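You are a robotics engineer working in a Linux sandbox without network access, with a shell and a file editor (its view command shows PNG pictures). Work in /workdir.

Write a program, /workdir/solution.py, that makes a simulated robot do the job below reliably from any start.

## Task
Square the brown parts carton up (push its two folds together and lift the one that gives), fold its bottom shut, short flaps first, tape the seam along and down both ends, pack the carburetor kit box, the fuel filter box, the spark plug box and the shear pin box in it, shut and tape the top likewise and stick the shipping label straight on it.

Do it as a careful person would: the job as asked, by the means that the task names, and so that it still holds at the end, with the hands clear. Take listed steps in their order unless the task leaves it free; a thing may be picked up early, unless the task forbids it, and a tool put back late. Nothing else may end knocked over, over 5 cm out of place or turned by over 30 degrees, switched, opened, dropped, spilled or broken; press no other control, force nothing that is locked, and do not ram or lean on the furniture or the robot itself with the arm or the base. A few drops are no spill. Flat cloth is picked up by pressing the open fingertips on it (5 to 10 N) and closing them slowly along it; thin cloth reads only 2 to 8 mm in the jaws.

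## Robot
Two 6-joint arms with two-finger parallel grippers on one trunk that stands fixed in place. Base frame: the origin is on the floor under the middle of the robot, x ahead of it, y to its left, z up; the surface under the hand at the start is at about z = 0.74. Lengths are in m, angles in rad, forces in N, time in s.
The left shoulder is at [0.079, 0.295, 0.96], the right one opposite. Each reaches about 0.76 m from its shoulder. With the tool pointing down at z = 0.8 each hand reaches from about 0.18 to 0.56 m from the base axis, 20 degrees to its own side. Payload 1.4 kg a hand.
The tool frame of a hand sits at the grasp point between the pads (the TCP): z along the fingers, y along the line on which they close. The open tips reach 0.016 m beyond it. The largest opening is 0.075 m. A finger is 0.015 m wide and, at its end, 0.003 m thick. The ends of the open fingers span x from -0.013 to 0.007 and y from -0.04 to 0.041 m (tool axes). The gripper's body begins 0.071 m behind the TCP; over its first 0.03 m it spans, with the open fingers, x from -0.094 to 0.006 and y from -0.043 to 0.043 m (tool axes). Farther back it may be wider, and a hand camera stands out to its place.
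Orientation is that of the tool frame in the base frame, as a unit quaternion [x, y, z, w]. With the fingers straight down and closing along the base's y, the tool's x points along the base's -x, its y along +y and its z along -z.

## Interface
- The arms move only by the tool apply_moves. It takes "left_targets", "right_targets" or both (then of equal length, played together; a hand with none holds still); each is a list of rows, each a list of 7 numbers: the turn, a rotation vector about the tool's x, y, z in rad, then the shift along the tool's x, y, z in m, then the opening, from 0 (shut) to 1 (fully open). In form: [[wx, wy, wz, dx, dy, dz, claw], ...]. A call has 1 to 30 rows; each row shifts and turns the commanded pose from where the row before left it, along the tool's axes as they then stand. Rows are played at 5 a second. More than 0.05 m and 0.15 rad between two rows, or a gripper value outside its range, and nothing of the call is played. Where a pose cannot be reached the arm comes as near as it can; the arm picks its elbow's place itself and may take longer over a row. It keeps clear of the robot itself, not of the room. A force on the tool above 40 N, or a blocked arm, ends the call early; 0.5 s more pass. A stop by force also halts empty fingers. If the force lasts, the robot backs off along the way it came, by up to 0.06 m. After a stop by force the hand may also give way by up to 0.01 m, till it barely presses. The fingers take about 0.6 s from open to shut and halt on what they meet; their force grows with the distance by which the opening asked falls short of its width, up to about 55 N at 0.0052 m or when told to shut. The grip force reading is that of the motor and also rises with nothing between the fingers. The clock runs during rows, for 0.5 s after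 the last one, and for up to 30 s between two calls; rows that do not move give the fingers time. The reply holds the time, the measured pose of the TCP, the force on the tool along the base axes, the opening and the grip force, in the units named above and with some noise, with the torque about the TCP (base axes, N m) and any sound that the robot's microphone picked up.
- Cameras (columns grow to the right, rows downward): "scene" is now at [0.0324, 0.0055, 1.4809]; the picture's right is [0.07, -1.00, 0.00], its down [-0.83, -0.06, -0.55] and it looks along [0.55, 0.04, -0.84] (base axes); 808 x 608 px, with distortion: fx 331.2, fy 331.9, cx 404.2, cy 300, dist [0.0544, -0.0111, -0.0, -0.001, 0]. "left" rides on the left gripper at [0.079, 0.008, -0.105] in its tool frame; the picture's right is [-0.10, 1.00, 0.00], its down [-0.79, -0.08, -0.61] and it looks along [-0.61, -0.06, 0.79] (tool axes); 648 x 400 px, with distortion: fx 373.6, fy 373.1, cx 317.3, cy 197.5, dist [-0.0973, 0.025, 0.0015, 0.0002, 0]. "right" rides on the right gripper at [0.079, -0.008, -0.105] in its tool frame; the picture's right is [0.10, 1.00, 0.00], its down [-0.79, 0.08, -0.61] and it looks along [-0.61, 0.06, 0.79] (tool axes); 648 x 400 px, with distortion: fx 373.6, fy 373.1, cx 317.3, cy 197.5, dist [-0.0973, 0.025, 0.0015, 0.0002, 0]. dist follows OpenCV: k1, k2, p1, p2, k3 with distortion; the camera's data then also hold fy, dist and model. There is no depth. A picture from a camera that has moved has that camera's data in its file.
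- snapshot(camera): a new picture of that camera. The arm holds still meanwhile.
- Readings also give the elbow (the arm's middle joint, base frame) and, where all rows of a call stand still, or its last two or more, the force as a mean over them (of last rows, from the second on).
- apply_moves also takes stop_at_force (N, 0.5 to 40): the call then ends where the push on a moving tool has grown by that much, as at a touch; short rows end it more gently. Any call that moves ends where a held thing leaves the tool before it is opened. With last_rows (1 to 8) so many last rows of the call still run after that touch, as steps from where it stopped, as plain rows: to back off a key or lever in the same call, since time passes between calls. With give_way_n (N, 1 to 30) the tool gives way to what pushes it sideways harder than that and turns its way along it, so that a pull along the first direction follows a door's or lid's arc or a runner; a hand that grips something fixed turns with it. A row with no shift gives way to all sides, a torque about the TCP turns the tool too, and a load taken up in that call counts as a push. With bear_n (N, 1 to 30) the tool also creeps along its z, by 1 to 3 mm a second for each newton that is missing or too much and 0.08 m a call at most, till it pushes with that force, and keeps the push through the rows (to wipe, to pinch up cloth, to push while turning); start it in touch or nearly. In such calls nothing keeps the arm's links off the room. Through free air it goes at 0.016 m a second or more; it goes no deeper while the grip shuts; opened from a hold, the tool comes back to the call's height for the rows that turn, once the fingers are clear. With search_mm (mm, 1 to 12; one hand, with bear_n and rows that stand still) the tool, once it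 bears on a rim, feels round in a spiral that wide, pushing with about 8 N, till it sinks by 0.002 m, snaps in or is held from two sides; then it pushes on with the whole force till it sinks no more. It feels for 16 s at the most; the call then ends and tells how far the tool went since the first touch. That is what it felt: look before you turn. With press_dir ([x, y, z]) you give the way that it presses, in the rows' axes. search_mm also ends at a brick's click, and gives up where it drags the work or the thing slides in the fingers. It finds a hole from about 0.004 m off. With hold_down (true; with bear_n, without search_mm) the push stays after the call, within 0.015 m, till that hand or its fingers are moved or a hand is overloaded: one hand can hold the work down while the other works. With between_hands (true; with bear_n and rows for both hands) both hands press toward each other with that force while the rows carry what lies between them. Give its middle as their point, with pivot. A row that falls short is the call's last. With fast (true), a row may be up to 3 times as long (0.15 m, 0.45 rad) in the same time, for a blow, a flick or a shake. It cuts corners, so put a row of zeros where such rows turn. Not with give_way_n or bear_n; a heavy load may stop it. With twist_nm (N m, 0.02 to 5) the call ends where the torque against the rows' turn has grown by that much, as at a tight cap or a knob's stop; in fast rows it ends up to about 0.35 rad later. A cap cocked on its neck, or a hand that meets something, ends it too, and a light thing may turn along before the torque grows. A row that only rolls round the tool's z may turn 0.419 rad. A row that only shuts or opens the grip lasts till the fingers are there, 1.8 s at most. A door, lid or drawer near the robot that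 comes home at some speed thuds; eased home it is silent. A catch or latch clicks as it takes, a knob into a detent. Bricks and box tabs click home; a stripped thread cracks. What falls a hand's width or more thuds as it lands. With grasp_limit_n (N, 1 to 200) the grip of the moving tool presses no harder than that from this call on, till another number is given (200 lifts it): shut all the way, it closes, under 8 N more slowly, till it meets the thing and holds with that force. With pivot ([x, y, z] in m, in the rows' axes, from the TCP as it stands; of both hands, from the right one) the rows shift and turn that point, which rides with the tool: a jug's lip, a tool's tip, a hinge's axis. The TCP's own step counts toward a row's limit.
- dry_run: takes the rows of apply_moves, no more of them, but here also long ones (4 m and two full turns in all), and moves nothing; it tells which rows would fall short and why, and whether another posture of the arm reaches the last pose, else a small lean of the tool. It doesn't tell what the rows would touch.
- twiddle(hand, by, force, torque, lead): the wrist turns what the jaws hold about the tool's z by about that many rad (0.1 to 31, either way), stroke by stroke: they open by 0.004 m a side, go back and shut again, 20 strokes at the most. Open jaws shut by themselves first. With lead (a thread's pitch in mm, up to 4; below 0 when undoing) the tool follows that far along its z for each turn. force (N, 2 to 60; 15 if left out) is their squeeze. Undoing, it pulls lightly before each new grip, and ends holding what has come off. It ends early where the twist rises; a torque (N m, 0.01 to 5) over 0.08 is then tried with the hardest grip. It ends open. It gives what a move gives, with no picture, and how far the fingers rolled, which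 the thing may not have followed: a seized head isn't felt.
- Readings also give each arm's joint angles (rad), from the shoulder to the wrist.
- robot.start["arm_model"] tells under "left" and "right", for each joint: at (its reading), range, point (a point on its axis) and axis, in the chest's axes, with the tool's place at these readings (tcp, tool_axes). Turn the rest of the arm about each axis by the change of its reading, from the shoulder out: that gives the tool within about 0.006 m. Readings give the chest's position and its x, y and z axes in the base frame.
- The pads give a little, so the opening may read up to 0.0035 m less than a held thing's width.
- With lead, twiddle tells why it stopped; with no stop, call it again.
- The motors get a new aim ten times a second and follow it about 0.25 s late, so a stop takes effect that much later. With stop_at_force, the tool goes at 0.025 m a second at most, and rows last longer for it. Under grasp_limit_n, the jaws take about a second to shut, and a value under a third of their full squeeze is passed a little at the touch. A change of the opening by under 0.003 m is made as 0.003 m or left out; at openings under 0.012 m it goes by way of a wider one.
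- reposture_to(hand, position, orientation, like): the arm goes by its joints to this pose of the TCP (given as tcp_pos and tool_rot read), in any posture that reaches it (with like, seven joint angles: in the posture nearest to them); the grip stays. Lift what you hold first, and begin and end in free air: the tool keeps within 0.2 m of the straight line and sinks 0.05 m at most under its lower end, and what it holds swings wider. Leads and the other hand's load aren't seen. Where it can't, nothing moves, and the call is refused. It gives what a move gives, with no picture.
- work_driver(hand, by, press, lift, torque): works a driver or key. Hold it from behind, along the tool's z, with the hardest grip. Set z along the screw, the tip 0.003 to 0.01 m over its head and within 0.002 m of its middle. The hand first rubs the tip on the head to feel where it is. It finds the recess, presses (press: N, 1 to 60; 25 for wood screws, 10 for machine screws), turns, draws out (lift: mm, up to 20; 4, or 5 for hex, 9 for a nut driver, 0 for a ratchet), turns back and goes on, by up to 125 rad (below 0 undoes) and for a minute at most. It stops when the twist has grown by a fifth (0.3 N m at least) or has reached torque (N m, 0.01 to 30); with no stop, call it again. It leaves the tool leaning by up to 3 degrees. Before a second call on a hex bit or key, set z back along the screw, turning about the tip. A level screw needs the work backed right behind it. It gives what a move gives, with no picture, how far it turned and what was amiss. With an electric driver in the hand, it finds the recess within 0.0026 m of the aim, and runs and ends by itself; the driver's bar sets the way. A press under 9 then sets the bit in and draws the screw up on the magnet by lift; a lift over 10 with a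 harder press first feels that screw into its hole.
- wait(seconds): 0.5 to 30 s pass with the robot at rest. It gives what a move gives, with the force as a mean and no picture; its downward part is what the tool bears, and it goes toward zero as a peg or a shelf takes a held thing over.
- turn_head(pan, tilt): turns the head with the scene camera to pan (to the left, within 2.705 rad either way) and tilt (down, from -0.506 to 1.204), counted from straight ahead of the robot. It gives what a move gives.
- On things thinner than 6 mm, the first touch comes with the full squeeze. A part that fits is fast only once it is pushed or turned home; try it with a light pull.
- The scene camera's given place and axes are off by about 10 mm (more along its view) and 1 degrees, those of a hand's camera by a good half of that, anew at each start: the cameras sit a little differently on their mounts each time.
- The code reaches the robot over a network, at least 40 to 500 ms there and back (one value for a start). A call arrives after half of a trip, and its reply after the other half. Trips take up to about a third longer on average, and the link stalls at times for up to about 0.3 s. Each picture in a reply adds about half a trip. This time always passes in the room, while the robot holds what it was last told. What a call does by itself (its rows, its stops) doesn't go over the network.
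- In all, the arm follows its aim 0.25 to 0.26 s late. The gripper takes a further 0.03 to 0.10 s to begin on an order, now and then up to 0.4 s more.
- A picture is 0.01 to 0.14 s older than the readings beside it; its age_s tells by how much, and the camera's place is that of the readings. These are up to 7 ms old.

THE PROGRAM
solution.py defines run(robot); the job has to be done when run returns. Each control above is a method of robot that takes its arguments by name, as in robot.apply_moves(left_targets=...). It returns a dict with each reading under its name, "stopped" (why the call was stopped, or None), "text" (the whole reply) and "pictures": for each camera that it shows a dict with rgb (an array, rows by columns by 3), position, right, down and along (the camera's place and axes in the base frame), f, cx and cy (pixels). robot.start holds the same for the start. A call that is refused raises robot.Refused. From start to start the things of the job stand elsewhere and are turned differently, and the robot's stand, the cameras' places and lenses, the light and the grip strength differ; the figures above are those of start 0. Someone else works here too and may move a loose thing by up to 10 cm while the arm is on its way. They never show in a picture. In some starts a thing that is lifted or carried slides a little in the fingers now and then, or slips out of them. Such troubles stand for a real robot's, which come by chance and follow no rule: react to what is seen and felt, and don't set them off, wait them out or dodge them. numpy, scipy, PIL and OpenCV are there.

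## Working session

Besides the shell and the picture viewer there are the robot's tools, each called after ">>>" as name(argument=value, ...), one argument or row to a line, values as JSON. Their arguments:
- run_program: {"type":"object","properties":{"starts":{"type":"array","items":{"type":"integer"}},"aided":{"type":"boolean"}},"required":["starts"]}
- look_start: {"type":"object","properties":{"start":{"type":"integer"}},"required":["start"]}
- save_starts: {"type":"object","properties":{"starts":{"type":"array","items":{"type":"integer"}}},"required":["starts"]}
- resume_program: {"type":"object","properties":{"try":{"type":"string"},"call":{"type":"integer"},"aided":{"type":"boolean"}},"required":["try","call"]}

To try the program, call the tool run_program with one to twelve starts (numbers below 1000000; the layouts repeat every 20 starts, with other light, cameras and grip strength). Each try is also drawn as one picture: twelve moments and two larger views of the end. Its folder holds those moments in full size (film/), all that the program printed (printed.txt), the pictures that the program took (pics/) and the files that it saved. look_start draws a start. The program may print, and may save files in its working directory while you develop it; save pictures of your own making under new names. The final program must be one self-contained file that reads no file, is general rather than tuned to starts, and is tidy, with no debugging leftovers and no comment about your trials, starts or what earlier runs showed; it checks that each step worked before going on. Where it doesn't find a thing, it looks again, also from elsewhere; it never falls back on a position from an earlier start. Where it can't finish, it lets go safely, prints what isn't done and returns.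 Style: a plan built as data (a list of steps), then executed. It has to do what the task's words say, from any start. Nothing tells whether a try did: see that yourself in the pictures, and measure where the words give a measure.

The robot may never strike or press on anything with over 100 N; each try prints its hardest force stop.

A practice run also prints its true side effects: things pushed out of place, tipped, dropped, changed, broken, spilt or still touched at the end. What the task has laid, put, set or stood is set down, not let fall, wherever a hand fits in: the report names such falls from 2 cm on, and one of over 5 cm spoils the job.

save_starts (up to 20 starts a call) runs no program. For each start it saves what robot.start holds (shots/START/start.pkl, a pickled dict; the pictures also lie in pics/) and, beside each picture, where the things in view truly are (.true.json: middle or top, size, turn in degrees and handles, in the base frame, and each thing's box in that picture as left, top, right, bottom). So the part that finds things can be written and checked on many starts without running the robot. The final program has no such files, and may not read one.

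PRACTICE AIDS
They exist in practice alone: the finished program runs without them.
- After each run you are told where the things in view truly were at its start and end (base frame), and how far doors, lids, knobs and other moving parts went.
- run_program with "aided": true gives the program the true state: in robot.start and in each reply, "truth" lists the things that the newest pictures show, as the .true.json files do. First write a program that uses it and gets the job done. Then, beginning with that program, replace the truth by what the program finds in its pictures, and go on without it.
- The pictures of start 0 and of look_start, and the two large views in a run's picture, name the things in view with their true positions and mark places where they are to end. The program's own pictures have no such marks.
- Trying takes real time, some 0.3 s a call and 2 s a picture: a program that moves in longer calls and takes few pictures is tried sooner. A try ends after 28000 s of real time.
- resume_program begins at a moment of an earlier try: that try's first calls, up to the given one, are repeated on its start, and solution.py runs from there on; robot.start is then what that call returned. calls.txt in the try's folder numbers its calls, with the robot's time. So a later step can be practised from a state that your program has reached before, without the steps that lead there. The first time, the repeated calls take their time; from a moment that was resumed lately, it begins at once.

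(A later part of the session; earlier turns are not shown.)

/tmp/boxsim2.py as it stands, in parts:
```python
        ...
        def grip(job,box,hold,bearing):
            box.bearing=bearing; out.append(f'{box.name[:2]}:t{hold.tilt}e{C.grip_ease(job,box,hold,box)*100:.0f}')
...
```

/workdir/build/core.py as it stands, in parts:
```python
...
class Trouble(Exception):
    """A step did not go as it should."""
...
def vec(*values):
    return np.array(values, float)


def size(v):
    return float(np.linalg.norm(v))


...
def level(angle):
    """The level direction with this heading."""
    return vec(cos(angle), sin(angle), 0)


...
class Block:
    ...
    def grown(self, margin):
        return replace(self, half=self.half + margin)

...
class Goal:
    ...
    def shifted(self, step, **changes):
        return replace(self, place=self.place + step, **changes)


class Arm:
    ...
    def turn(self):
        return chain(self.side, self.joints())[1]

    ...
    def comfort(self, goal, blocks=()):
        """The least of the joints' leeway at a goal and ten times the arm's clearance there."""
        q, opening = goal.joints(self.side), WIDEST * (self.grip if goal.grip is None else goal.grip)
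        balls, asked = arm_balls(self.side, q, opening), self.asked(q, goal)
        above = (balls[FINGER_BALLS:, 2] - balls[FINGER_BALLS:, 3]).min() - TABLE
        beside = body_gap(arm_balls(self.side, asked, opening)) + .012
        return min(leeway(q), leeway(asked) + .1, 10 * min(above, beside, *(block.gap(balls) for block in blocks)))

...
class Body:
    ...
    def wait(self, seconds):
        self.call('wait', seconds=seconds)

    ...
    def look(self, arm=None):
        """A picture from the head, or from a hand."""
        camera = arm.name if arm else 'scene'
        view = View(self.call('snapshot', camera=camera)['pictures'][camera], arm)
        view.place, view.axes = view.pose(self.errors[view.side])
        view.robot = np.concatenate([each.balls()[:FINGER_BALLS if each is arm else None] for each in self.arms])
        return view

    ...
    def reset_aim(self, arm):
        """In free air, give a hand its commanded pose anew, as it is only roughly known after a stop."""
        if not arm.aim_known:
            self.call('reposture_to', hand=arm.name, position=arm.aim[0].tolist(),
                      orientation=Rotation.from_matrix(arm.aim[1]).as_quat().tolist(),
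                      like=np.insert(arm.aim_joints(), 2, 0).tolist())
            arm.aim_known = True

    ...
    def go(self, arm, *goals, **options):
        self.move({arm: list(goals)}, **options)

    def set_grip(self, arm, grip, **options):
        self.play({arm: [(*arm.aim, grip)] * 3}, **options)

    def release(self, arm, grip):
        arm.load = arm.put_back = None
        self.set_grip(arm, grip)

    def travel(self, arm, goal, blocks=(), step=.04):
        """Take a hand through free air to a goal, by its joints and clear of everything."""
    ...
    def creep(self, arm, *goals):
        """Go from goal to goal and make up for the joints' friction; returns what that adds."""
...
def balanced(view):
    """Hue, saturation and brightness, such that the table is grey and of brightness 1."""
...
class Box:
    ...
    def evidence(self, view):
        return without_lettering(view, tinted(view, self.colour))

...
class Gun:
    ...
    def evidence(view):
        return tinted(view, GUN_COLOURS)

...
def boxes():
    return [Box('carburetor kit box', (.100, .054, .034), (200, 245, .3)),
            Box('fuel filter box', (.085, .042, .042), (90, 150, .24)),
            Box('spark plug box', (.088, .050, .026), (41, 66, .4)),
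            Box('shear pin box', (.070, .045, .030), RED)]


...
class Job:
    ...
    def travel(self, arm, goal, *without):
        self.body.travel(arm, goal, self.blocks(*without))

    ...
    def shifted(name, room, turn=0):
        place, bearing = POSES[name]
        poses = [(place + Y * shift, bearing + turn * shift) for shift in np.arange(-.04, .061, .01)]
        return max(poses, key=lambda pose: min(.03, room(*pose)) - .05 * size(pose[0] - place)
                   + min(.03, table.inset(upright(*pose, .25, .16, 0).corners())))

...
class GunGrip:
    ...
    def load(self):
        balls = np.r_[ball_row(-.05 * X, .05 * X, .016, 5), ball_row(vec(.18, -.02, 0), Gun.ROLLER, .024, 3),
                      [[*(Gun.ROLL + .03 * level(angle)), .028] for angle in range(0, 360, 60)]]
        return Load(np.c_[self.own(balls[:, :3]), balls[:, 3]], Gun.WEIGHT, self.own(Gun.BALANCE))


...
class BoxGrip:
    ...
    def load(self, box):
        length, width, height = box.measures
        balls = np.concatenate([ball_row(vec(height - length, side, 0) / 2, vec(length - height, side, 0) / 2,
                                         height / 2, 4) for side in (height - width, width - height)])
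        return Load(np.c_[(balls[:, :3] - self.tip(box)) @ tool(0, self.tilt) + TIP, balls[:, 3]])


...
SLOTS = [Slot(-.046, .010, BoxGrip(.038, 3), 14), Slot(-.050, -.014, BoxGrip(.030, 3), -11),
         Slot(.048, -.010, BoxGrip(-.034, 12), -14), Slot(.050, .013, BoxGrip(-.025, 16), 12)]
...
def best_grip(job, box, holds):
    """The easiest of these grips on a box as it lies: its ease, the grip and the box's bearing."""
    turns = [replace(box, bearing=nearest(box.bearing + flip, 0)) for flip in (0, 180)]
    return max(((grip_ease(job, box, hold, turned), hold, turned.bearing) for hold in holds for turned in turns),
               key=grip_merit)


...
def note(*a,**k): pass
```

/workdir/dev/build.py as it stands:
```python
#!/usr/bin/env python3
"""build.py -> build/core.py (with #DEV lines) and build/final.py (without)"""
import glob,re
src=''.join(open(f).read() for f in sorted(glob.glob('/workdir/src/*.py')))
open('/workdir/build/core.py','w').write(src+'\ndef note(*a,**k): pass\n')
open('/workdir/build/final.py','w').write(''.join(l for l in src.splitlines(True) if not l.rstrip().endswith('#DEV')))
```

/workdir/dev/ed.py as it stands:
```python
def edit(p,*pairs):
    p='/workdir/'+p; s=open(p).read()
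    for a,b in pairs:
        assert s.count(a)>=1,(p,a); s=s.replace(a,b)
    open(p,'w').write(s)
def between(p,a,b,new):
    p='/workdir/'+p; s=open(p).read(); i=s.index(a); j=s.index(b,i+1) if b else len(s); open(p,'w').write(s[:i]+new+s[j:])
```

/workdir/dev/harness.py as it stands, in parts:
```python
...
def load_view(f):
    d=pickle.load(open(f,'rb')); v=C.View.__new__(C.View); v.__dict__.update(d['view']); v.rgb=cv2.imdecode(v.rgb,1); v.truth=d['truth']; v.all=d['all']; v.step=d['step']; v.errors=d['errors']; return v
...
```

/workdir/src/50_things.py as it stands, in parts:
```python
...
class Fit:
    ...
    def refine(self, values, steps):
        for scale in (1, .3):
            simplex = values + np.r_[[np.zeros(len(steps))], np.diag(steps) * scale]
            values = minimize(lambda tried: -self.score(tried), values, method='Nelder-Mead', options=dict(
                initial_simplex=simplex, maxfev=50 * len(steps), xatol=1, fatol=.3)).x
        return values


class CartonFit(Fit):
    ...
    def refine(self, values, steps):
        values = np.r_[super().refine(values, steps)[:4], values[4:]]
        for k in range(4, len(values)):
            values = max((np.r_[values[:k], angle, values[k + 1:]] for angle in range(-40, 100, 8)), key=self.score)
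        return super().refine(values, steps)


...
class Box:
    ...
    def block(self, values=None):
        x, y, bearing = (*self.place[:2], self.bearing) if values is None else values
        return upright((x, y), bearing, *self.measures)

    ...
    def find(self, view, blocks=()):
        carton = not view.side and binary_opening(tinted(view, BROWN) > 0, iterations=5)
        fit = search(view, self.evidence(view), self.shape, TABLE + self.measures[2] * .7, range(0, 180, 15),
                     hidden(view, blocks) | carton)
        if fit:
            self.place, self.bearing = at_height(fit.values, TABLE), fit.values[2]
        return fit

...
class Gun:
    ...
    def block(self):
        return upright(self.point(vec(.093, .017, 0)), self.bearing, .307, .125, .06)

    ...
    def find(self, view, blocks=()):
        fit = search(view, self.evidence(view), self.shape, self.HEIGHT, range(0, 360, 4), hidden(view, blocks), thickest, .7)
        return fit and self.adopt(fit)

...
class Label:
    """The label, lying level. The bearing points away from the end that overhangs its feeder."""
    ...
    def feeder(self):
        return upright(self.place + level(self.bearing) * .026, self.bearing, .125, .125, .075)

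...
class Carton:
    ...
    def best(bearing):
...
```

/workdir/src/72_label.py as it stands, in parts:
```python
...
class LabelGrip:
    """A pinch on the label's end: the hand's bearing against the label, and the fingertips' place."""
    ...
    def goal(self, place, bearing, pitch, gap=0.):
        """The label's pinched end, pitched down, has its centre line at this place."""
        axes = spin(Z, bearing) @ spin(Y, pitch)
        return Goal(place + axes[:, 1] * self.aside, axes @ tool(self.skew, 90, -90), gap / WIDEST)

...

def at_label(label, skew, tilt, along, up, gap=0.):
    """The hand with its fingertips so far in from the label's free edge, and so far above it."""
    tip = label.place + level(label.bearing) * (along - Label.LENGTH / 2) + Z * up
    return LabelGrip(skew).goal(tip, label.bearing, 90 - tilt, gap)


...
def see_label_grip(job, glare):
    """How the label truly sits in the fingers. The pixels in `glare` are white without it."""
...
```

```bash
cd /workdir; grep -h -A1 "out of reach" runs/110_start46/log.txt | cut -c1-600; grep -n "def comfort" -B2 -A16 src/20_arm.py; grep -n "def body_gap" -B12 -A22 src/20_arm.py; grep -n "def play" -A42 src/40_body.py; ls runs/110_start46 | head -50 | tr '\n' ' '
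```

```text
#907 R -30,-559,749 e3,-19,4 o60  right hand out of reach, approached as far as the arm can: row 1 (row 1: the arm can't take that pose from this posture; short by 0.0 m and 0.07 rad) | C[451,34,795]y-26t90
#908 R -29,-554,834 e1,7,-5 o60   | C[451,34,795]y-26t90
--
#943 R 164,-428,876 e-8,1,52 o34  right hand out of reach, approached as far as the arm can: row 3 (row 3: the arm would meet the robot's body; short by 0.008 m and 0.0 rad) | C[428,81,795]y10t90 lw88
    GAP r body-2
--
#955 R 164,-427,875 e-7,2,50 o34  right hand out of reach, approached as far as the arm can: row 3 (row 3: the arm would meet the robot's body; short by 0.006 m and 0.0 rad) | C[428,81,795]y10t90 lw88
    GAP r body-2
--
#967 R 164,-427,876 e-7,3,52 o34  right hand out of reach, approached as far as the arm can: row 3 (row 3: the arm would meet the robot's body; short by 0.007 m and 0.0 rad) | C[428,81,795]y10t90 lw88
    GAP r body-3
--
#979 R 173,-427,847 e-2,3,25 o34  right hand out of reach, approached as far as the arm can: row 6 (row 6: the arm would meet the robot's body; short by 0.007 m and 0.0 rad) | C[444,6,795]y10t90 lw88
    GAP r body-2
165-        return arm_balls(self.side, self.joints() if q is None else q, self.opening, self.load)
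166-
167:    def comfort(self, goal, blocks=()):
168-        """The least of the joints' leeway at a goal and ten times the arm's clearance there."""
169-        q, opening = goal.joints(self.side), WIDEST * (self.grip if goal.grip is None else goal.grip)
170-        balls, asked = arm_balls(self.side, q, opening), self.asked(q, goal)
171-        above = (balls[FINGER_BALLS:, 2] - balls[FINGER_BALLS:, 3]).min() - TABLE
172-        beside = body_gap(arm_balls(self.side, asked, opening)) + .012
173-        return min(leeway(q), leeway(asked) + .1, 10 * min(above, beside, *(block.gap(balls) for block in blocks)))
174-
175-    def ease(self, goal, wanted=.2):
176-        """The goal, with the hand leaned outward as far as it takes to give the joints some leeway."""
177-        if leeway(goal.joints(self.side)) >= wanted:
178-            return goal
179-        outward = tool(heading(goal.place - vec(.06, self.side * .3, 0)), 70)[:, 2]
180-        axis = unit(np.cross(goal.turn[:, 2], outward))
181-        leaned = [replace(goal, turn=spin(axis, angle) @ goal.turn) for angle in range(0, 42, 2)]
182-        return max(leaned, key=lambda each: min(wanted, leeway(each.joints(self.side))))
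183-
79-def arm_balls(side, q, opening, load=None):
80-    """Balls that fill an arm and its load. The last seven are the upper arm."""
81-    point, turn, joints, hinges = chain(side, q)
82-    hand = np.r_[hand_balls(opening), load.balls] if load else hand_balls(opening)
83-    motor = side * hinges[4]
84-    crook = joints[2] - np.cross(hinges[2], unit(joints[3] - joints[2])) * .055
85-    return np.r_[np.c_[point + hand[:, :3] @ turn.T, hand[:, 3]],
86-                 ball_row(joints[4], joints[4] + motor * .055, .032, 3),
87-                 ball_row(joints[3], joints[4] + motor * .04, .032, 3),
88-                 ball_row(joints[3], crook, .036, 8), ball_row(joints[2], joints[1], .042, 7)]
89-
90-
91:def body_gap(balls):
92-    """How much nearer an arm may come to the robot's base plate, the arms' feet and the head's mast."""
93-    lower = balls[:-7]
94-    feet = np.c_[lower[:, 0] - .06, np.abs(lower[:, 1]) - .3, np.maximum(lower[:, 2] - .96, 0)]
95-    return min(BASE_PLATE.gap(lower) - .011, (np.linalg.norm(feet, axis=1) - lower[:, 3]).min() - .068,
96-               (np.hypot(balls[:, 0] + .04, balls[:, 1]) - balls[:, 3]).min() - .036)
97-
98-
99-@dataclass
100-class Load:
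101-    """What a hand holds, in the tool frame: balls that fill it, its weight and where that acts."""
102-    balls: np.ndarray
103-    weight: float = 0.
104-    balance: np.ndarray = field(default_factory=TIP.copy)
105-
106-
107-@dataclass
108-class Goal:
109-    """The tool's point `at` is to rest at `place` and exert `push` there, bearing its load or not."""
110-    place: np.ndarray
111-    turn: np.ndarray
112-    grip: float = None
113-    push: np.ndarray = field(default_factory=NOTHING.copy)
47:    def play(self, tracks, **options):
48-        """Send {arm: [(TCP, axes, grip), ...]} as rows."""
49-        count = max(map(len, tracks.values()))
50-        tracks = {arm: [(*arm.aim, arm.grip), *track, *track[-1:] * (count - len(track))] for arm, track in tracks.items()}
51-        for start in range(0, count, 30):
52-            parts = {arm: track[start:start + 31] for arm, track in tracks.items()}
53-            reply = self.call('apply_moves', **options, **{arm.name + '_targets': as_rows(part) for arm, part in parts.items()})
54-            shortfalls = re.findall(r'(left|right) hand out of reach.*row (\d+).*short by ([\d.]+) m', reply['text'])
55-            for arm, part in parts.items():
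56-                row = min((int(row) for _, row, _ in shortfalls), default=len(part) - 1)
57-                (old_point, old_turn, _), (point, turn, arm.grip) = part[row - 1:row + 1]
58-                short = sum(float(short) for name, _, short in shortfalls if name == arm.name)
59-                share = max(0, 1 - short / max(1e-6, size(point - old_point)))
60-                arm.aim = old_point + (point - old_point) * share, blend(old_turn, turn, share)
61-                if reply['stopped']:
62-                    arm.relax(reply)
63-                if reply['stopped'] or shortfalls:
64-                    arm.aim_known = False
65-            if reply['stopped']:
66-                raise Trouble(f'a move ended early ({reply["stopped"]})')
67-            if shortfalls and any(size(track[-1][0] - arm.aim[0]) > .015 for arm, track in tracks.items()):
68-                raise Trouble(f'the {shortfalls[0][0]} hand falls short of its goal')
69-            if shortfalls:
70-                break
71-
72-    def reset_aim(self, arm):
73-        """In free air, give a hand its commanded pose anew, as it is only roughly known after a stop."""
74-        if not arm.aim_known:
75-            self.call('reposture_to', hand=arm.name, position=arm.aim[0].tolist(),
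76-                      orientation=Rotation.from_matrix(arm.aim[1]).as_quat().tolist(),
77-                      like=np.insert(arm.aim_joints(), 2, 0).tolist())
78-            arm.aim_known = True
79-
80-    def move(self, goals, step=.03, swing=.12, **options):
81-        """Take the hands along straight lines through {arm: [goal, ...]}, in step with each other."""
82-        tracks = {arm: [(*arm.aim, arm.grip)] for arm in goals}
83-        for k in range(max(map(len, goals.values()))):
84-            ends, rows = {}, 1
85-            for arm, track in tracks.items():
86-                goal = goals[arm][min(k, len(goals[arm]) - 1)]
87-                point, turn = chain(arm.side, arm.command(goal))[:2]
88-                ends[arm] = point, turn, track[-1][2] if goal.grip is None else goal.grip
89-                rows = max(rows, math.ceil(size(point - track[-1][0]) / step),
calls.txt ck00_0.pkl ck01_72.pkl ck01_85.pkl ck02_156.pkl ck03_198.pkl ck04_204.pkl ck05_220.pkl ck06_231.pkl ck07_259.pkl ck08_296.pkl ck09_331.pkl ck10_351.pkl ck11_405.pkl ck12_413.pkl ck13_415.pkl ck14_432.pkl ck15_452.pkl ck16_472.pkl ck17_489.pkl ck18_510.pkl ck19_563.pkl ck20_621.pkl ck21_674.pkl ck22_705.pkl ck23_737.pkl ck24_772.pkl ck25_783.pkl ck26_819.pkl ck27_875.pkl ck28_883.pkl ck29_885.pkl ck30_921.pkl ck31_938.pkl ck31_950.pkl ck31_962.pkl ck31_974.pkl core_used.py film film.png log.txt marks.txt pics printed.txt solution.py v004_scene.pkl v006_scene.pkl v008_scene.pkl v010_scene.pkl v013_left.pkl 
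```

```bash
cd /workdir; sed -n 99,177p src/72_label.py; grep -n "class Label" -A60 src/50_things.py | head -90; grep -h "label first" runs/109*/log.txt | tr '\n' ';'
```

```text
def return_label(job):
    """Lay a label that could not be stuck on back on its feeder."""
    body, right, way = job.body, job.body.right, label_approach(job)
    down = at_label(job.label, *way, .012, .003)
    job.travel(right, down.shifted(Z * .1))
    body.go(right, down, step=.008)
    body.release(right, .3)
    job.label_grip = None
    body.go(right, down.shifted(-down.turn[:, 2] * .045, grip=.3), step=.008)


def see_label_grip(job, glare):
    """How the label truly sits in the fingers. The pixels in `glare` are white without it."""
    right, view = job.body.right, job.body.look()
    fit = Fit(view, Label.evidence(view), lambda values: LabelGrip(*values).shape(right.point(), right.turn()),
              [np.add(astuple(job.label_grip), (turn, 0, 0, 0)) for turn in (-12, 0, 12)],
              (4, .004, .004, 4), hidden(view) | glare)
    grip = LabelGrip(*fit.values)
    note('held', fit.values[[0, 3]], fit.values[1:3], round(fit.quality * 100), round(fit.seen * 100), DEV.label(job))  #DEV
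    if fit.quality < .6 or not -.005 < grip.depth < .045 or abs(grip.aside) > .03:
        raise Trouble('the label is not in the fingers')
    job.label_grip = grip


def lay_label(job):
    """Lay the label's free end on the carton, pin it there, and draw the fingers from the other end."""
    body, carton = job.body, job.carton
    left, right = body.arms
    if job.label.laid:
        return

    def held(up, pitch, gap=0., back=0.):
        free = Label.LENGTH - job.label_grip.depth
        along = Label.LENGTH / 2 - math.sqrt(free ** 2 - min(up, .045) ** 2) - back
        return job.label_grip.goal(carton.point(along, LABEL_ASIDE, up - .003), carton.bearing, pitch, gap)

    glare = binary_dilation(Label.evidence(body.look()) > -.3, iterations=2)
    job.travel(right, held(.12, 15))
    for _ in range(2):
        body.go(right, held(.065, 8))
        body.wait(.5)
        see_label_grip(job, glare)
    trim = body.creep(right, *[held(up, pitch) for up, pitch in ((.058, 12), (.05, 18), (.035, 24))])
    body.go(right, *[held(up, 24).shifted(at_height(trim, 0)) for up in (.025, .015, .007)], step=.006)
    body.look()  #DEV
    pin = Goal(carton.point(.035, LABEL_ASIDE, -.003), tool(carton.bearing - 80, 38), .35)
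    job.travel(left, pin.shifted(Z * .05))
    body.go(left, pin.shifted(Z * .01), replace(pin, push=-6 * Z), step=.01)
    out = [held(up, 24, .01, back) for up, back in ((.011, 0), (.011, 0), (.011, 0), (.012, .01), (.015, .025), (.02, .04))]
    away = held(.06, 30, .01, .04).shifted(-carton.across * .06)
    job.label_grip, job.label.laid = None, True
    body.go(right, *out, step=.006)
    body.look(right)  #DEV
    body.go(right, away)
    body.go(left, pin, pin.shifted(Z * .04))
    job.park(right)
    note('laid', DEV.label(job))  #DEV


def press_label(job):
    """Press the label on, strip by strip, and check that it lies straight on the top."""
    body, carton, left = job.body, job.carton, job.body.left
    spots = [Goal(carton.point(along, LABEL_ASIDE, -.003), tool(carton.bearing - 10, 30), grip)
             for grip, way in ((.75, 1), (.25, -1)) for along in np.linspace(.046, -.046, 6) * way]
    job.travel(left, spots[0].shifted(Z * .04))
    for spot in spots:
        body.go(left, spot.shifted(Z * .012), spot, *[replace(spot, push=-7 * Z)] * 3, spot, spot.shifted(Z * .015),
                step=.015)
    body.go(left, spots[-1].shifted(Z * .05))
    job.park()
    stuck = Label(carton.point(0, LABEL_ASIDE, 0), carton.bearing, carton.point(0, 0, -.003)[2])
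    job.see_carton(blocks=[stuck.block().grown(.005)])
    fit = stuck.refine(job.view)
    along, across, _ = np.abs((stuck.place - carton.place) @ spin(Z, carton.bearing))
    note('stuck', float(along), float(across), float(stuck.bearing - carton.bearing), round(fit.quality * 100), DEV.label(job))  #DEV
    if fit.quality < .7 or along > .045 or across > .043 or abs(stuck.bearing - carton.bearing) > 8:
        raise Trouble('the label does not lie straight on the top')


260:class Label:
261-    """The label, lying level. The bearing points away from the end that overhangs its feeder."""
262-    place: np.ndarray = None
263-    bearing: float = 0.
264-    height: float = TABLE + .075
265-    laid: bool = False
266-    name = 'shipping label'
267-    LENGTH, WIDTH = .114, .076
268-
269-    def block(self, values=None):
270-        x, y, bearing = (*self.place[:2], self.bearing) if values is None else values
271-        return upright((x, y), bearing, self.LENGTH, self.WIDTH, 0, self.height)
272-
273-    def shape(self, values):
274-        return [self.block(values).corners()]
275-
276-    def feeder(self):
277-        return upright(self.place + level(self.bearing) * .026, self.bearing, .125, .125, .075)
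278-
279-    @staticmethod
280-    def evidence(view):
281-        _, saturation, brightness = cv2.split(balanced(view))
282-        white = np.minimum((brightness - 1.35) / .25, (.25 - saturation) / .05).clip(-1, 1)
283-        return without_holes(white) if view.side else without_lettering(view, white)
284-
285-    def find(self, view, blocks=()):
286-        far = self.place is not None and ~covered(view, [self.block().grown(.12)])
287-        fit = search(view, self.evidence(view), self.shape, self.height, range(0, 180, 15), hidden(view, blocks) | far)
288-        if fit:
289-            self.place = at_height(fit.values, self.height)
290-            self.bearing = nearest(fit.values[2], heading(self.place) / 2, 180)
291-        return fit
292-
293-    def refine(self, view, by_size=False):
294-        """Fit it again, near where it is thought to be. From close by, its size can also tell its height."""
295-        ray = unit(at_height(self.place, self.height) - view.place) * by_size
296-        fit = Fit(view, self.evidence(view), lambda values: [self.block(values[:3]).corners() + ray * values[3]],
297-                  [(*self.place[:2], self.bearing, 0)], (.008, .008, 5, .02), hidden(view))
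298-        self.place, self.bearing = at_height(fit.values, self.height) + ray * fit.values[3], fit.values[2]
299-        self.height = self.place[2]
300-        return fit
301-
302-
303-@dataclass(eq=False)
304-class FlatCarton:
305-    """The folded carton. The bearing points from its bottom flaps to its top flaps."""
306-    place: np.ndarray = None
307-    bearing: float = 0.
308-    name = 'flat carton'
309-
310-    def block(self, values=None):
311-        x, y, bearing = (*self.place[:2], self.bearing) if values is None else values
312-        return upright((x, y), bearing, .256, .361, .009)
313-
314-    @property
315-    def middle(self):
316-        return self.place
317-
318-    def point(self, ahead, left, up):
319-        return self.place + spin(Z, self.bearing) @ vec(ahead, left, up)
320-
    label first -22m 140m;    label first -22m 140m;    label first -22m 140m;    label first -22m 140m;    label first -22m 140m;    label first -22m 140m;    label first -22m 140m;    label first -22m 140m;    label first -22m 140m;    label first -22m 140m;
```

```bash
cd /workdir; dev/py <<'EOF'
from ed import *
between('src/72_label.py','def at_label(','def see_label_grip(','''def at_label(label, grip, tilt, along, up, gap=0.):
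    """The hand with its fingertips so far in from the label's free edge, and so far above it."""
    tip = label.place + level(label.bearing) * (along - Label.LENGTH / 2) + Z * up
    return grip.goal(tip, label.bearing, 90 - tilt, gap)


def label_approach(job):
    """The bearing against the label and the tilt with which the right hand reaches its end best."""
    blocks = [block.grown(-.008) for block in job.blocks(job.label)[:-1]]

    def merit(way):
        skew, tilt = way
        ease = min(job.body.right.comfort(at_label(job.label, LabelGrip(skew), tilt, along, up, .034), blocks)
                   for along, up in ((.02, 0), (-.01, 0), (.026, .1)))
        return min(ease, .2) - .003 * abs(skew) - .002 * abs(tilt - 50)

    return max(product((0, -10, -20, 10, 20), (32, 40, 50, 60, 70)), key=merit)


def pinch_label(job, skew, tilt):
    """Pinch the label's overhanging end by its faces; off its middle, if the robot's body is in the way."""
    body, label, right = job.body, job.label, job.body.right

    def hand(aside, along, up):
        return at_label(label, LabelGrip(skew, aside=aside), tilt, along, up, .034)

    def ease(goal):
        return min(.14, right.comfort(goal))

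    def merit(way):
        return min(ease(hand(*way, up)) for up in (.04, .01)) - abs(way[0])

    job.travel(right, max((hand(-.02, *spot) for spot in ((-.03, .043), (-.015, .06), (-.005, .075))), key=ease))
    body.wait(.5)
    seen = replace(label)
    fit = seen.refine(body.look(right), by_size=True)
    note('label', skew, tilt, seen.place - label.place, seen.bearing - label.bearing, round(fit.quality * 100))  #DEV
    if fit.quality < .8 or size(seen.place - label.place) > .035:
        raise Trouble('the label is not where it was')
    label.place = seen.place
    aside, first = max(product((0, .01, .02), (-.022, -.012, -.004, .003)), key=merit)
    note('label first', aside, first, merit((aside, first)))  #DEV
    if first > -.02:
        body.go(right, hand(aside, first, .07))
    inward = [along for along in (-.012, -.004, .003, .008, .012) if along > first]
    body.creep(right, hand(aside, first, .01), *[hand(aside, along, .002) for along in inward])
    body.look(right)  #DEV
    job.label_grip = LabelGrip(skew, aside=aside)
    try:
        body.set_grip(right, 0, grasp_limit_n=200)
    except Trouble:
        if right.opening > .004:        # else the label has only jerked the hand as it turned into the fingers' plane
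            raise
    body.look(right)  #DEV


def take_label(job):
    """Peel the label off its feeder, unless it has left it already."""
    body, label, right = job.body, job.label, job.body.right
    if label.laid or (job.label_grip and not label.find(body.look())):
        return
    job.find(label)
    skew, tilt = label_approach(job)
    pinch_label(job, skew, tilt)
    lifted = partial(at_label, label, job.label_grip)
    body.go(right, *[lifted(tilt, *spot) for spot in ((.017, .02), (.018, .035), (.022, .06), (.022, .1))], step=.008)
    left_behind = replace(label, height=label.place[2]).refine(body.look(right))
    note('left behind', round(left_behind.quality * 100), DEV.label(job) if job.carton else '')  #DEV
    if left_behind.quality > .88:
        job.label_grip = None
        raise Trouble('the label is still on its feeder')
    body.go(right, right.ease(lifted(65, .02, .15)))
    body.reset_aim(right)


def return_label(job):
    """Lay a label that could not be stuck on back on its feeder."""
    body, right = job.body, job.body.right
    down = at_label(job.label, job.label_grip, label_approach(job)[1], .012, .003)
    job.travel(right, down.shifted(Z * .1))
    body.go(right, down, step=.008)
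    body.release(right, .3)
    job.label_grip = None
    body.go(right, down.shifted(-down.turn[:, 2] * .045, grip=.3), step=.008)


''')
edit('src/72_label.py',('abs(grip.aside) > .03:','abs(grip.aside) > .036:'))
EOF
python3 dev/build.py; cat runs/110_start46/marks.txt | tail -8; cat runs/110_start26/marks.txt | tail -14; python3 dev/views.py 2 1 - runs/110_start26/v571_left.pkl runs/110_start26/v327_scene.pkl; sed -n 1,110p src/50_things.py
```

```text
ck27_875.pkl 1530.9 0.252 0.4915 1.0432 0.2411 0.051 1.1099
ck28_883.pkl 1550.2 0.2515 0.491 1.0427 0.2645 -0.5022 1.0425
ck29_885.pkl 1552.3 0.2515 0.491 1.0427 0.2646 -0.5022 1.0427
ck30_921.pkl 1620.8 0.2503 0.49 1.042 0.266 -0.4972 1.0496
ck31_938.pkl 1657.7 0.2487 0.4907 1.0373 0.2682 -0.4984 1.0481
ck31_950.pkl 1674.1 0.246 0.4901 1.0422 0.2624 -0.4962 1.0477
ck31_962.pkl 1690.6 0.2473 0.491 1.041 0.2624 -0.4957 1.0462
ck31_974.pkl 1707.2 0.2481 0.4901 1.041 0.2628 -0.4961 1.0465
ck08_362.pkl 595.0 0.241 0.4915 1.0411 0.2667 -0.4992 1.053
ck09_367.pkl 599.6 0.2409 0.4914 1.0409 0.2667 -0.499 1.0529
ck10_387.pkl 630.0 0.2407 0.4908 1.0404 0.0492 -0.6485 0.8728
ck11_439.pkl 717.1 0.2431 0.4917 1.041 0.2102 0.0279 1.1909
ck12_447.pkl 736.0 0.2429 0.4914 1.0409 0.2674 -0.4973 1.0499
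ck13_449.pkl 737.9 0.2428 0.4913 1.0409 0.2674 -0.4973 1.0498
ck14_466.pkl 771.3 0.2424 0.4919 1.0377 0.2689 -0.4954 1.0493
ck15_486.pkl 811.0 0.2417 0.4929 1.0375 0.269 -0.4953 1.0513
ck16_506.pkl 851.3 0.2412 0.4927 1.0393 0.27 -0.4964 1.0501
ck17_523.pkl 885.3 0.2444 0.4948 1.0411 0.2705 -0.4973 1.0491
ck18_544.pkl 925.0 0.2428 0.4963 1.0417 0.2708 -0.496 1.0543
ck18_577.pkl 975.2 0.242 0.4926 1.0387 0.2689 -0.4954 1.0543
ck18_588.pkl 992.6 0.242 0.4928 1.0374 0.2683 -0.4963 1.0532
ck18_599.pkl 1010.0 0.2416 0.4929 1.0369 0.2683 -0.4957 1.0542
# ---------------------------------------------------------------------------------------------
# The things, and how to find them
# ---------------------------------------------------------------------------------------------

# Colours after balancing on the grey table: least and greatest hue, and the saturation at an edge.
BROWN = (22, 40, .22)
RED = (-18, 14, .33)
PALE_RED = (-25, 14, .16)
GUN_COLOURS = (-18, 40, .52)


def balanced(view):
    """Hue, saturation and brightness, such that the table is grey and of brightness 1."""
    if not hasattr(view, 'hsv'):
        spots = np.array([(x, y, TABLE) for x in np.arange(.25, .62, .01) for y in np.arange(-.6, .5, .01)])
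        u, v = view.pixels(spots).round().astype(int).T
        seen = (u >= 0) & (u < view.rgb.shape[1]) & (v >= 0) & (v < view.rgb.shape[0])
        colours = view.rgb[v[seen], u[seen]][~hidden(view)[v[seen], u[seen]]] + 1.
        colours = colours[np.ptp(colours, axis=1) < .3 * colours.max(1)]
        grey = np.median(colours, axis=0) if len(colours) > 20 else vec(115, 115, 115)
        view.hsv = cv2.cvtColor(((view.rgb + 1.) / grey).astype(np.float32), cv2.COLOR_RGB2HSV)
    return view.hsv


def outline(view, points):
    return cv2.convexHull(view.pixels(points).astype(np.float32))[:, 0]


def covered(view, blocks):
    mask = np.zeros(view.rgb.shape[:2], np.uint8)
    for block in blocks:
        cv2.fillConvexPoly(mask, outline(view, block.corners()).round().astype(np.int32), 1)
    return mask > 0


def hidden(view, blocks=()):
    """The pixels that the robot or these blocks may cover."""
    mask = np.zeros(view.rgb.shape[:2], np.uint8)
    depths = (view.robot[:, :3] - view.place) @ view.axes[:, 2]
    for pixel, radius, depth in zip(view.pixels(view.robot[:, :3]), view.robot[:, 3], depths):
        if depth > .03:
            slant = math.hypot(1, size(view.slopes(pixel)) / 2)
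            cv2.circle(mask, pixel.astype(int).tolist(), int((radius + .003) * slant / depth * view.focus[0] + 2), 1, -1)
    return (mask > 0) | covered(view, [*blocks, *([] if view.side else [BASE_PLATE])])


def tinted(view, colour):
    """For each pixel, from 1 where it has this colour to -1 where it has not."""
    low, high, edge = colour
    hue, saturation, brightness = cv2.split(balanced(view))
    inside = (high - low) / 2 - np.abs(nearest(hue, (low + high) / 2) - (low + high) / 2)
    return np.minimum.reduce([(saturation - edge) / .12, inside / 3, (brightness - .2) / .05]).clip(-1, 1)


def without_lettering(view, evidence):
    return cv2.morphologyEx(evidence, cv2.MORPH_CLOSE, np.ones((21, 21) if view.side else (7, 7)))


def without_holes(evidence):
    solid = cv2.morphologyEx((evidence > 0).astype(np.uint8), cv2.MORPH_CLOSE, np.ones((5, 5), np.uint8))
    return np.where(binary_erosion(binary_fill_holes(solid), iterations=2), np.float32(1), evidence)


def patches(evidence, least=25):
    """The pixels of each connected patch, largest first."""
    mask = cv2.morphologyEx((evidence > 0).astype(np.uint8), cv2.MORPH_CLOSE, np.ones((3, 3), np.uint8))
    _, labels, stats, _ = cv2.connectedComponentsWithStats(mask)
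    order = [n for n in np.argsort(-stats[:, cv2.CC_STAT_AREA]) if n and stats[n, cv2.CC_STAT_AREA] >= least]
    return [np.argwhere(labels == n)[:, ::-1] for n in order[:12]]


def within_reach(point):
    return -.15 < point[0] < .8 and abs(point[1]) < .8


class Fit:
    """Lays the outline of a shape over the evidence in a picture.

    A shape is a function from numbers to solids, each given by its corners. `cover` tells how well
    the pixels within the outline agree, `spill` how much of its border is of the same colour, and
    `seen` how much of it is in view.
    """

    def __init__(self, view, evidence, shape, starts, steps, unknown):
        self.view, self.shape = view, shape
        pixels = view.pixels(np.concatenate([solid for start in starts for solid in shape(start)]))
        pad = 8 + .15 * np.ptp(pixels, axis=0).max()
        self.corner = np.floor(pixels.min(0) - pad).clip(-500, 1000)
        self.extent = np.ceil(pixels.max(0) + pad - self.corner).clip(1, 900).astype(int)
        self.zoom = float(np.clip(300 / self.extent.max(), .5, 4))
        self.known, self.evidence = self.cut(~unknown), self.cut(np.where(unknown, 0, evidence))
        self.values = self.refine(np.array(max(starts, key=self.score), float), steps)
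        inside = self.draw(self.values) > 127
        border = (cv2.dilate(inside.astype(np.uint8), np.ones((17, 17), np.uint8)) > 0) & ~cv2.dilate(
            inside.astype(np.uint8), np.ones((7, 7), np.uint8)).astype(bool)
        self.seen = self.known[inside].sum() / max(1, inside.sum())
        self.cover = (self.evidence[inside] > 0).sum() / max(1, self.known[inside].sum())
        self.spill = (self.evidence[border] > 0).sum() / max(1, self.known[border].sum())
        self.quality = self.cover - self.spill if self.seen > .3 else 0

    def cut(self, picture):
        return cv2.warpAffine(picture.astype(np.float32), np.c_[np.eye(2), -self.corner] * self.zoom,
                              (self.extent * self.zoom).astype(int).tolist())

    def polygon(self, solid):
        return (((outline(self.view, solid) - self.corner) * self.zoom).clip(-5000, 5000) * 16).astype(np.int32)

    def draw(self, values):
        mask = np.zeros(self.evidence.shape, np.uint8)
        for solid in self.shape(values):
```

View /workdir/pics/a.png

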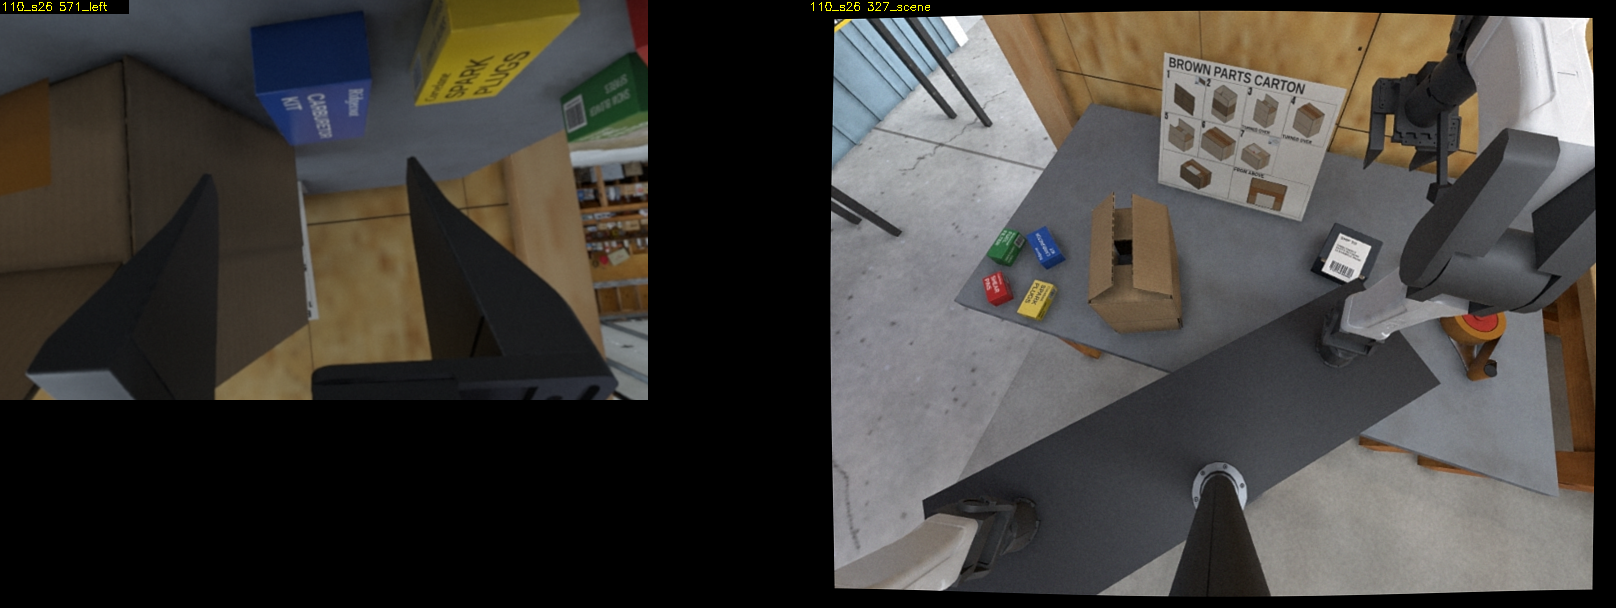

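```bash
cd /workdir; sed -n 110,258p src/50_things.py
```

```text
        for solid in self.shape(values):
            cv2.fillConvexPoly(mask, self.polygon(solid), 255, cv2.LINE_AA, 4)
        return mask

    def score(self, values):
        return float(np.vdot(self.draw(values).astype(np.float32), self.evidence)) / 255

    def refine(self, values, steps):
        for scale in (1, .3):
            simplex = values + np.r_[[np.zeros(len(steps))], np.diag(steps) * scale]
            values = minimize(lambda tried: -self.score(tried), values, method='Nelder-Mead', options=dict(
                initial_simplex=simplex, maxfev=50 * len(steps), xatol=1, fatol=.3)).x
        return values


class CartonFit(Fit):
    """A fit of faces that are each of even brightness; later faces cover earlier ones.

    The numbers are x, y, bearing, shear and the flaps' angles. The last five leave their
    expected values only for good evidence.
    """

    def __init__(self, view, evidence, shape, starts, steps, unknown):
        self.expected, self.shade = starts[0][3:], None
        super().__init__(view, evidence, shape, starts, steps, unknown)

    def score(self, values):
        if self.shade is None:
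            self.shade = self.cut(np.log(balanced(self.view)[..., 2] + .3))
        faces = np.zeros(self.evidence.shape, np.uint8)
        for n, face in enumerate(self.shape(values), 1):
            cv2.fillConvexPoly(faces, self.polygon(face), n, cv2.LINE_8, 4)
        counted = (faces > 0) & (self.known > .9)
        labels, shade = faces[counted], self.shade[counted]
        means = np.bincount(labels, shade) / np.bincount(labels).clip(1)
        uneven = np.minimum(np.abs(shade - means[labels]) * 1.5, .6).sum()
        surprise = 25 * np.log1p(((values[3:] - self.expected) / 8) ** 2).sum() + 10 * abs(values[3])
        return float(self.evidence[counted].sum() - uneven - surprise * self.zoom ** 2)

    def refine(self, values, steps):
        values = np.r_[super().refine(values, steps)[:4], values[4:]]
        for k in range(4, len(values)):
            values = max((np.r_[values[:k], angle, values[k + 1:]] for angle in range(-40, 100, 8)), key=self.score)
        return super().refine(values, steps)


def thickest(patch):
    """The pixel that lies deepest inside a patch."""
    corner = patch.min(0) - 1
    mask = np.zeros(np.ptp(patch, axis=0) + 3, np.uint8)
    mask[tuple((patch - corner).T)] = 1
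    return corner + np.unravel_index(cv2.distanceTransform(mask, cv2.DIST_L2, 5).argmax(), mask.shape)


def search(view, evidence, shape, height, bearings, unknown, centre=lambda patch: patch.mean(0), least=.65):
    """Fit a shape of x, y and bearing to each patch that may be it; returns the best fit or None."""
    fits = []
    for patch in patches(np.where(unknown, 0, evidence)):
        middle = view.on_level(centre(patch), height)[0]
        starts = [vec(*middle[:2], bearing) for bearing in bearings]
        expected = cv2.contourArea(outline(view, np.concatenate(shape(starts[0]))))
        if within_reach(middle) and .12 < len(patch) / max(expected, 1) < 2.5:
            fits.append(Fit(view, evidence, shape, starts, (.008, .008, 8), unknown))
    best = max(fits, key=lambda fit: fit.quality * min(1, fit.seen + .3), default=None)
    return best if best and best.quality > least else None


@dataclass(eq=False)
class Box:
    name: str
    measures: tuple
    colour: tuple
    place: np.ndarray = None
    bearing: float = 0.
    packed: bool = False

    def block(self, values=None):
        x, y, bearing = (*self.place[:2], self.bearing) if values is None else values
        return upright((x, y), bearing, *self.measures)

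    def shape(self, values):
        return [self.block(values).corners()]

    def evidence(self, view):
        return without_lettering(view, tinted(view, self.colour))

    def find(self, view, blocks=()):
        carton = not view.side and binary_opening(tinted(view, BROWN) > 0, iterations=5)
        fit = search(view, self.evidence(view), self.shape, TABLE + self.measures[2] * .7, range(0, 180, 15),
                     hidden(view, blocks) | carton)
        if fit:
            self.place, self.bearing = at_height(fit.values, TABLE), fit.values[2]
        return fit

    def refine(self, view):
        """Fit it again, near where it is thought to be; a small part of it in view will do."""
        fit = Fit(view, self.evidence(view), self.shape, [(*self.place[:2], self.bearing)], (.008, .008, 5), hidden(view))
        self.place, self.bearing = at_height(fit.values, TABLE), fit.values[2]
        return fit if fit.seen > .1 and fit.cover - fit.spill > .6 else None


@dataclass(eq=False)
class Gun:
    """The tape gun. Its own axes: x from the handle's middle to the roller, z up as it lies."""
    place: np.ndarray = None
    bearing: float = 0.
    name = 'tape gun'
    HEIGHT = TABLE + .029
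    ROLL = vec(.1244, .024, 0)
    ROLLER = vec(.231, -.032, 0)
    BALANCE, WEIGHT = vec(.11, .01, 0), 4.5
    HANDLE = Block(NOTHING, np.eye(3), vec(.06, .011, .015)).corners()
    REEL = ROLL + [level(angle) * .054 + Z * z for angle in range(0, 360, 20) for z in (-.025, .025)]
    HUB = ROLL + [level(angle) * .038 + Z * .026 for angle in range(0, 360, 20)]

    def point(self, own):
        return self.place + spin(Z, self.bearing) @ own

    @property
    def middle(self):
        return self.point(self.ROLL)

    def block(self):
        return upright(self.point(vec(.093, .017, 0)), self.bearing, .307, .125, .06)

    @staticmethod
    def evidence(view):
        return tinted(view, GUN_COLOURS)

    def shape(self, values, solids=(HANDLE, REEL)):
        """Its solids, given the x and y of its roll and its bearing."""
        return [at_height(values, self.HEIGHT) + (solid - self.ROLL) @ spin(Z, values[2]).T for solid in solids]

    def adopt(self, fit):
        self.bearing = nearest(fit.values[2], -50)
        self.place = at_height(fit.values, self.HEIGHT) - spin(Z, self.bearing) @ self.ROLL
        return fit

    def find(self, view, blocks=()):
        fit = search(view, self.evidence(view), self.shape, self.HEIGHT, range(0, 360, 4), hidden(view, blocks), thickest, .7)
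        return fit and self.adopt(fit)

    def refine(self, view):
        """Fit it again from close by, where glare spares only the red of its handle and hub."""
        starts = [vec(*self.middle[:2] + shift, self.bearing) for shift in product((0, -.02, .02), repeat=2)]
        return self.adopt(Fit(view, tinted(view, PALE_RED), partial(self.shape, solids=(self.HANDLE, self.HUB)),
                              starts, (.008, .008, 4), hidden(view)))
```

```bash
cd /workdir; dev/py <<'EOF'
import harness as H, numpy as np, cv2, pickle
C=H.C; C.note=lambda *a:None
v=H.load_view('runs/110_start26/v571_left.pkl')
j=pickle.load(open('runs/110_start26/ck18_577.pkl','rb'))[0]
b=j.boxes[0]; print(b.place,b.bearing)
e=b.evidence(v); hsv=C.balanced(v)
print(hsv[90,320],hsv[30,300],hsv[30,180], hsv[120,200])
im=np.hstack([v.rgb[:,:,::-1],cv2.cvtColor(((e+1)*127).astype(np.uint8),cv2.COLOR_GRAY2BGR)])
cv2.imwrite('pics/a.png',im)
s=C.replace(b); f=s.refine(v); print(f.cover,f.spill,f.seen,f.quality,s.place-b.place)
print(C.best_grip(j,b,[C.SLOTS[0].hold]))
s=C.replace(b,place=C.vec(.45,.125,.74),bearing=-45); print(C.best_grip(j,s,[C.SLOTS[0].hold]))
EOF
```

```text
[0.452 0.118 0.74 ] -46.141081342693894
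[228.123   0.639   2.553] [223.795   0.834   1.421] [219.038   0.387   2.079] [232.645   0.036   0.895]Traceback (most recent call last):
  File "<stdin>", line 10, in <module>
AttributeError: 'NoneType' object has no attribute 'cover'
```

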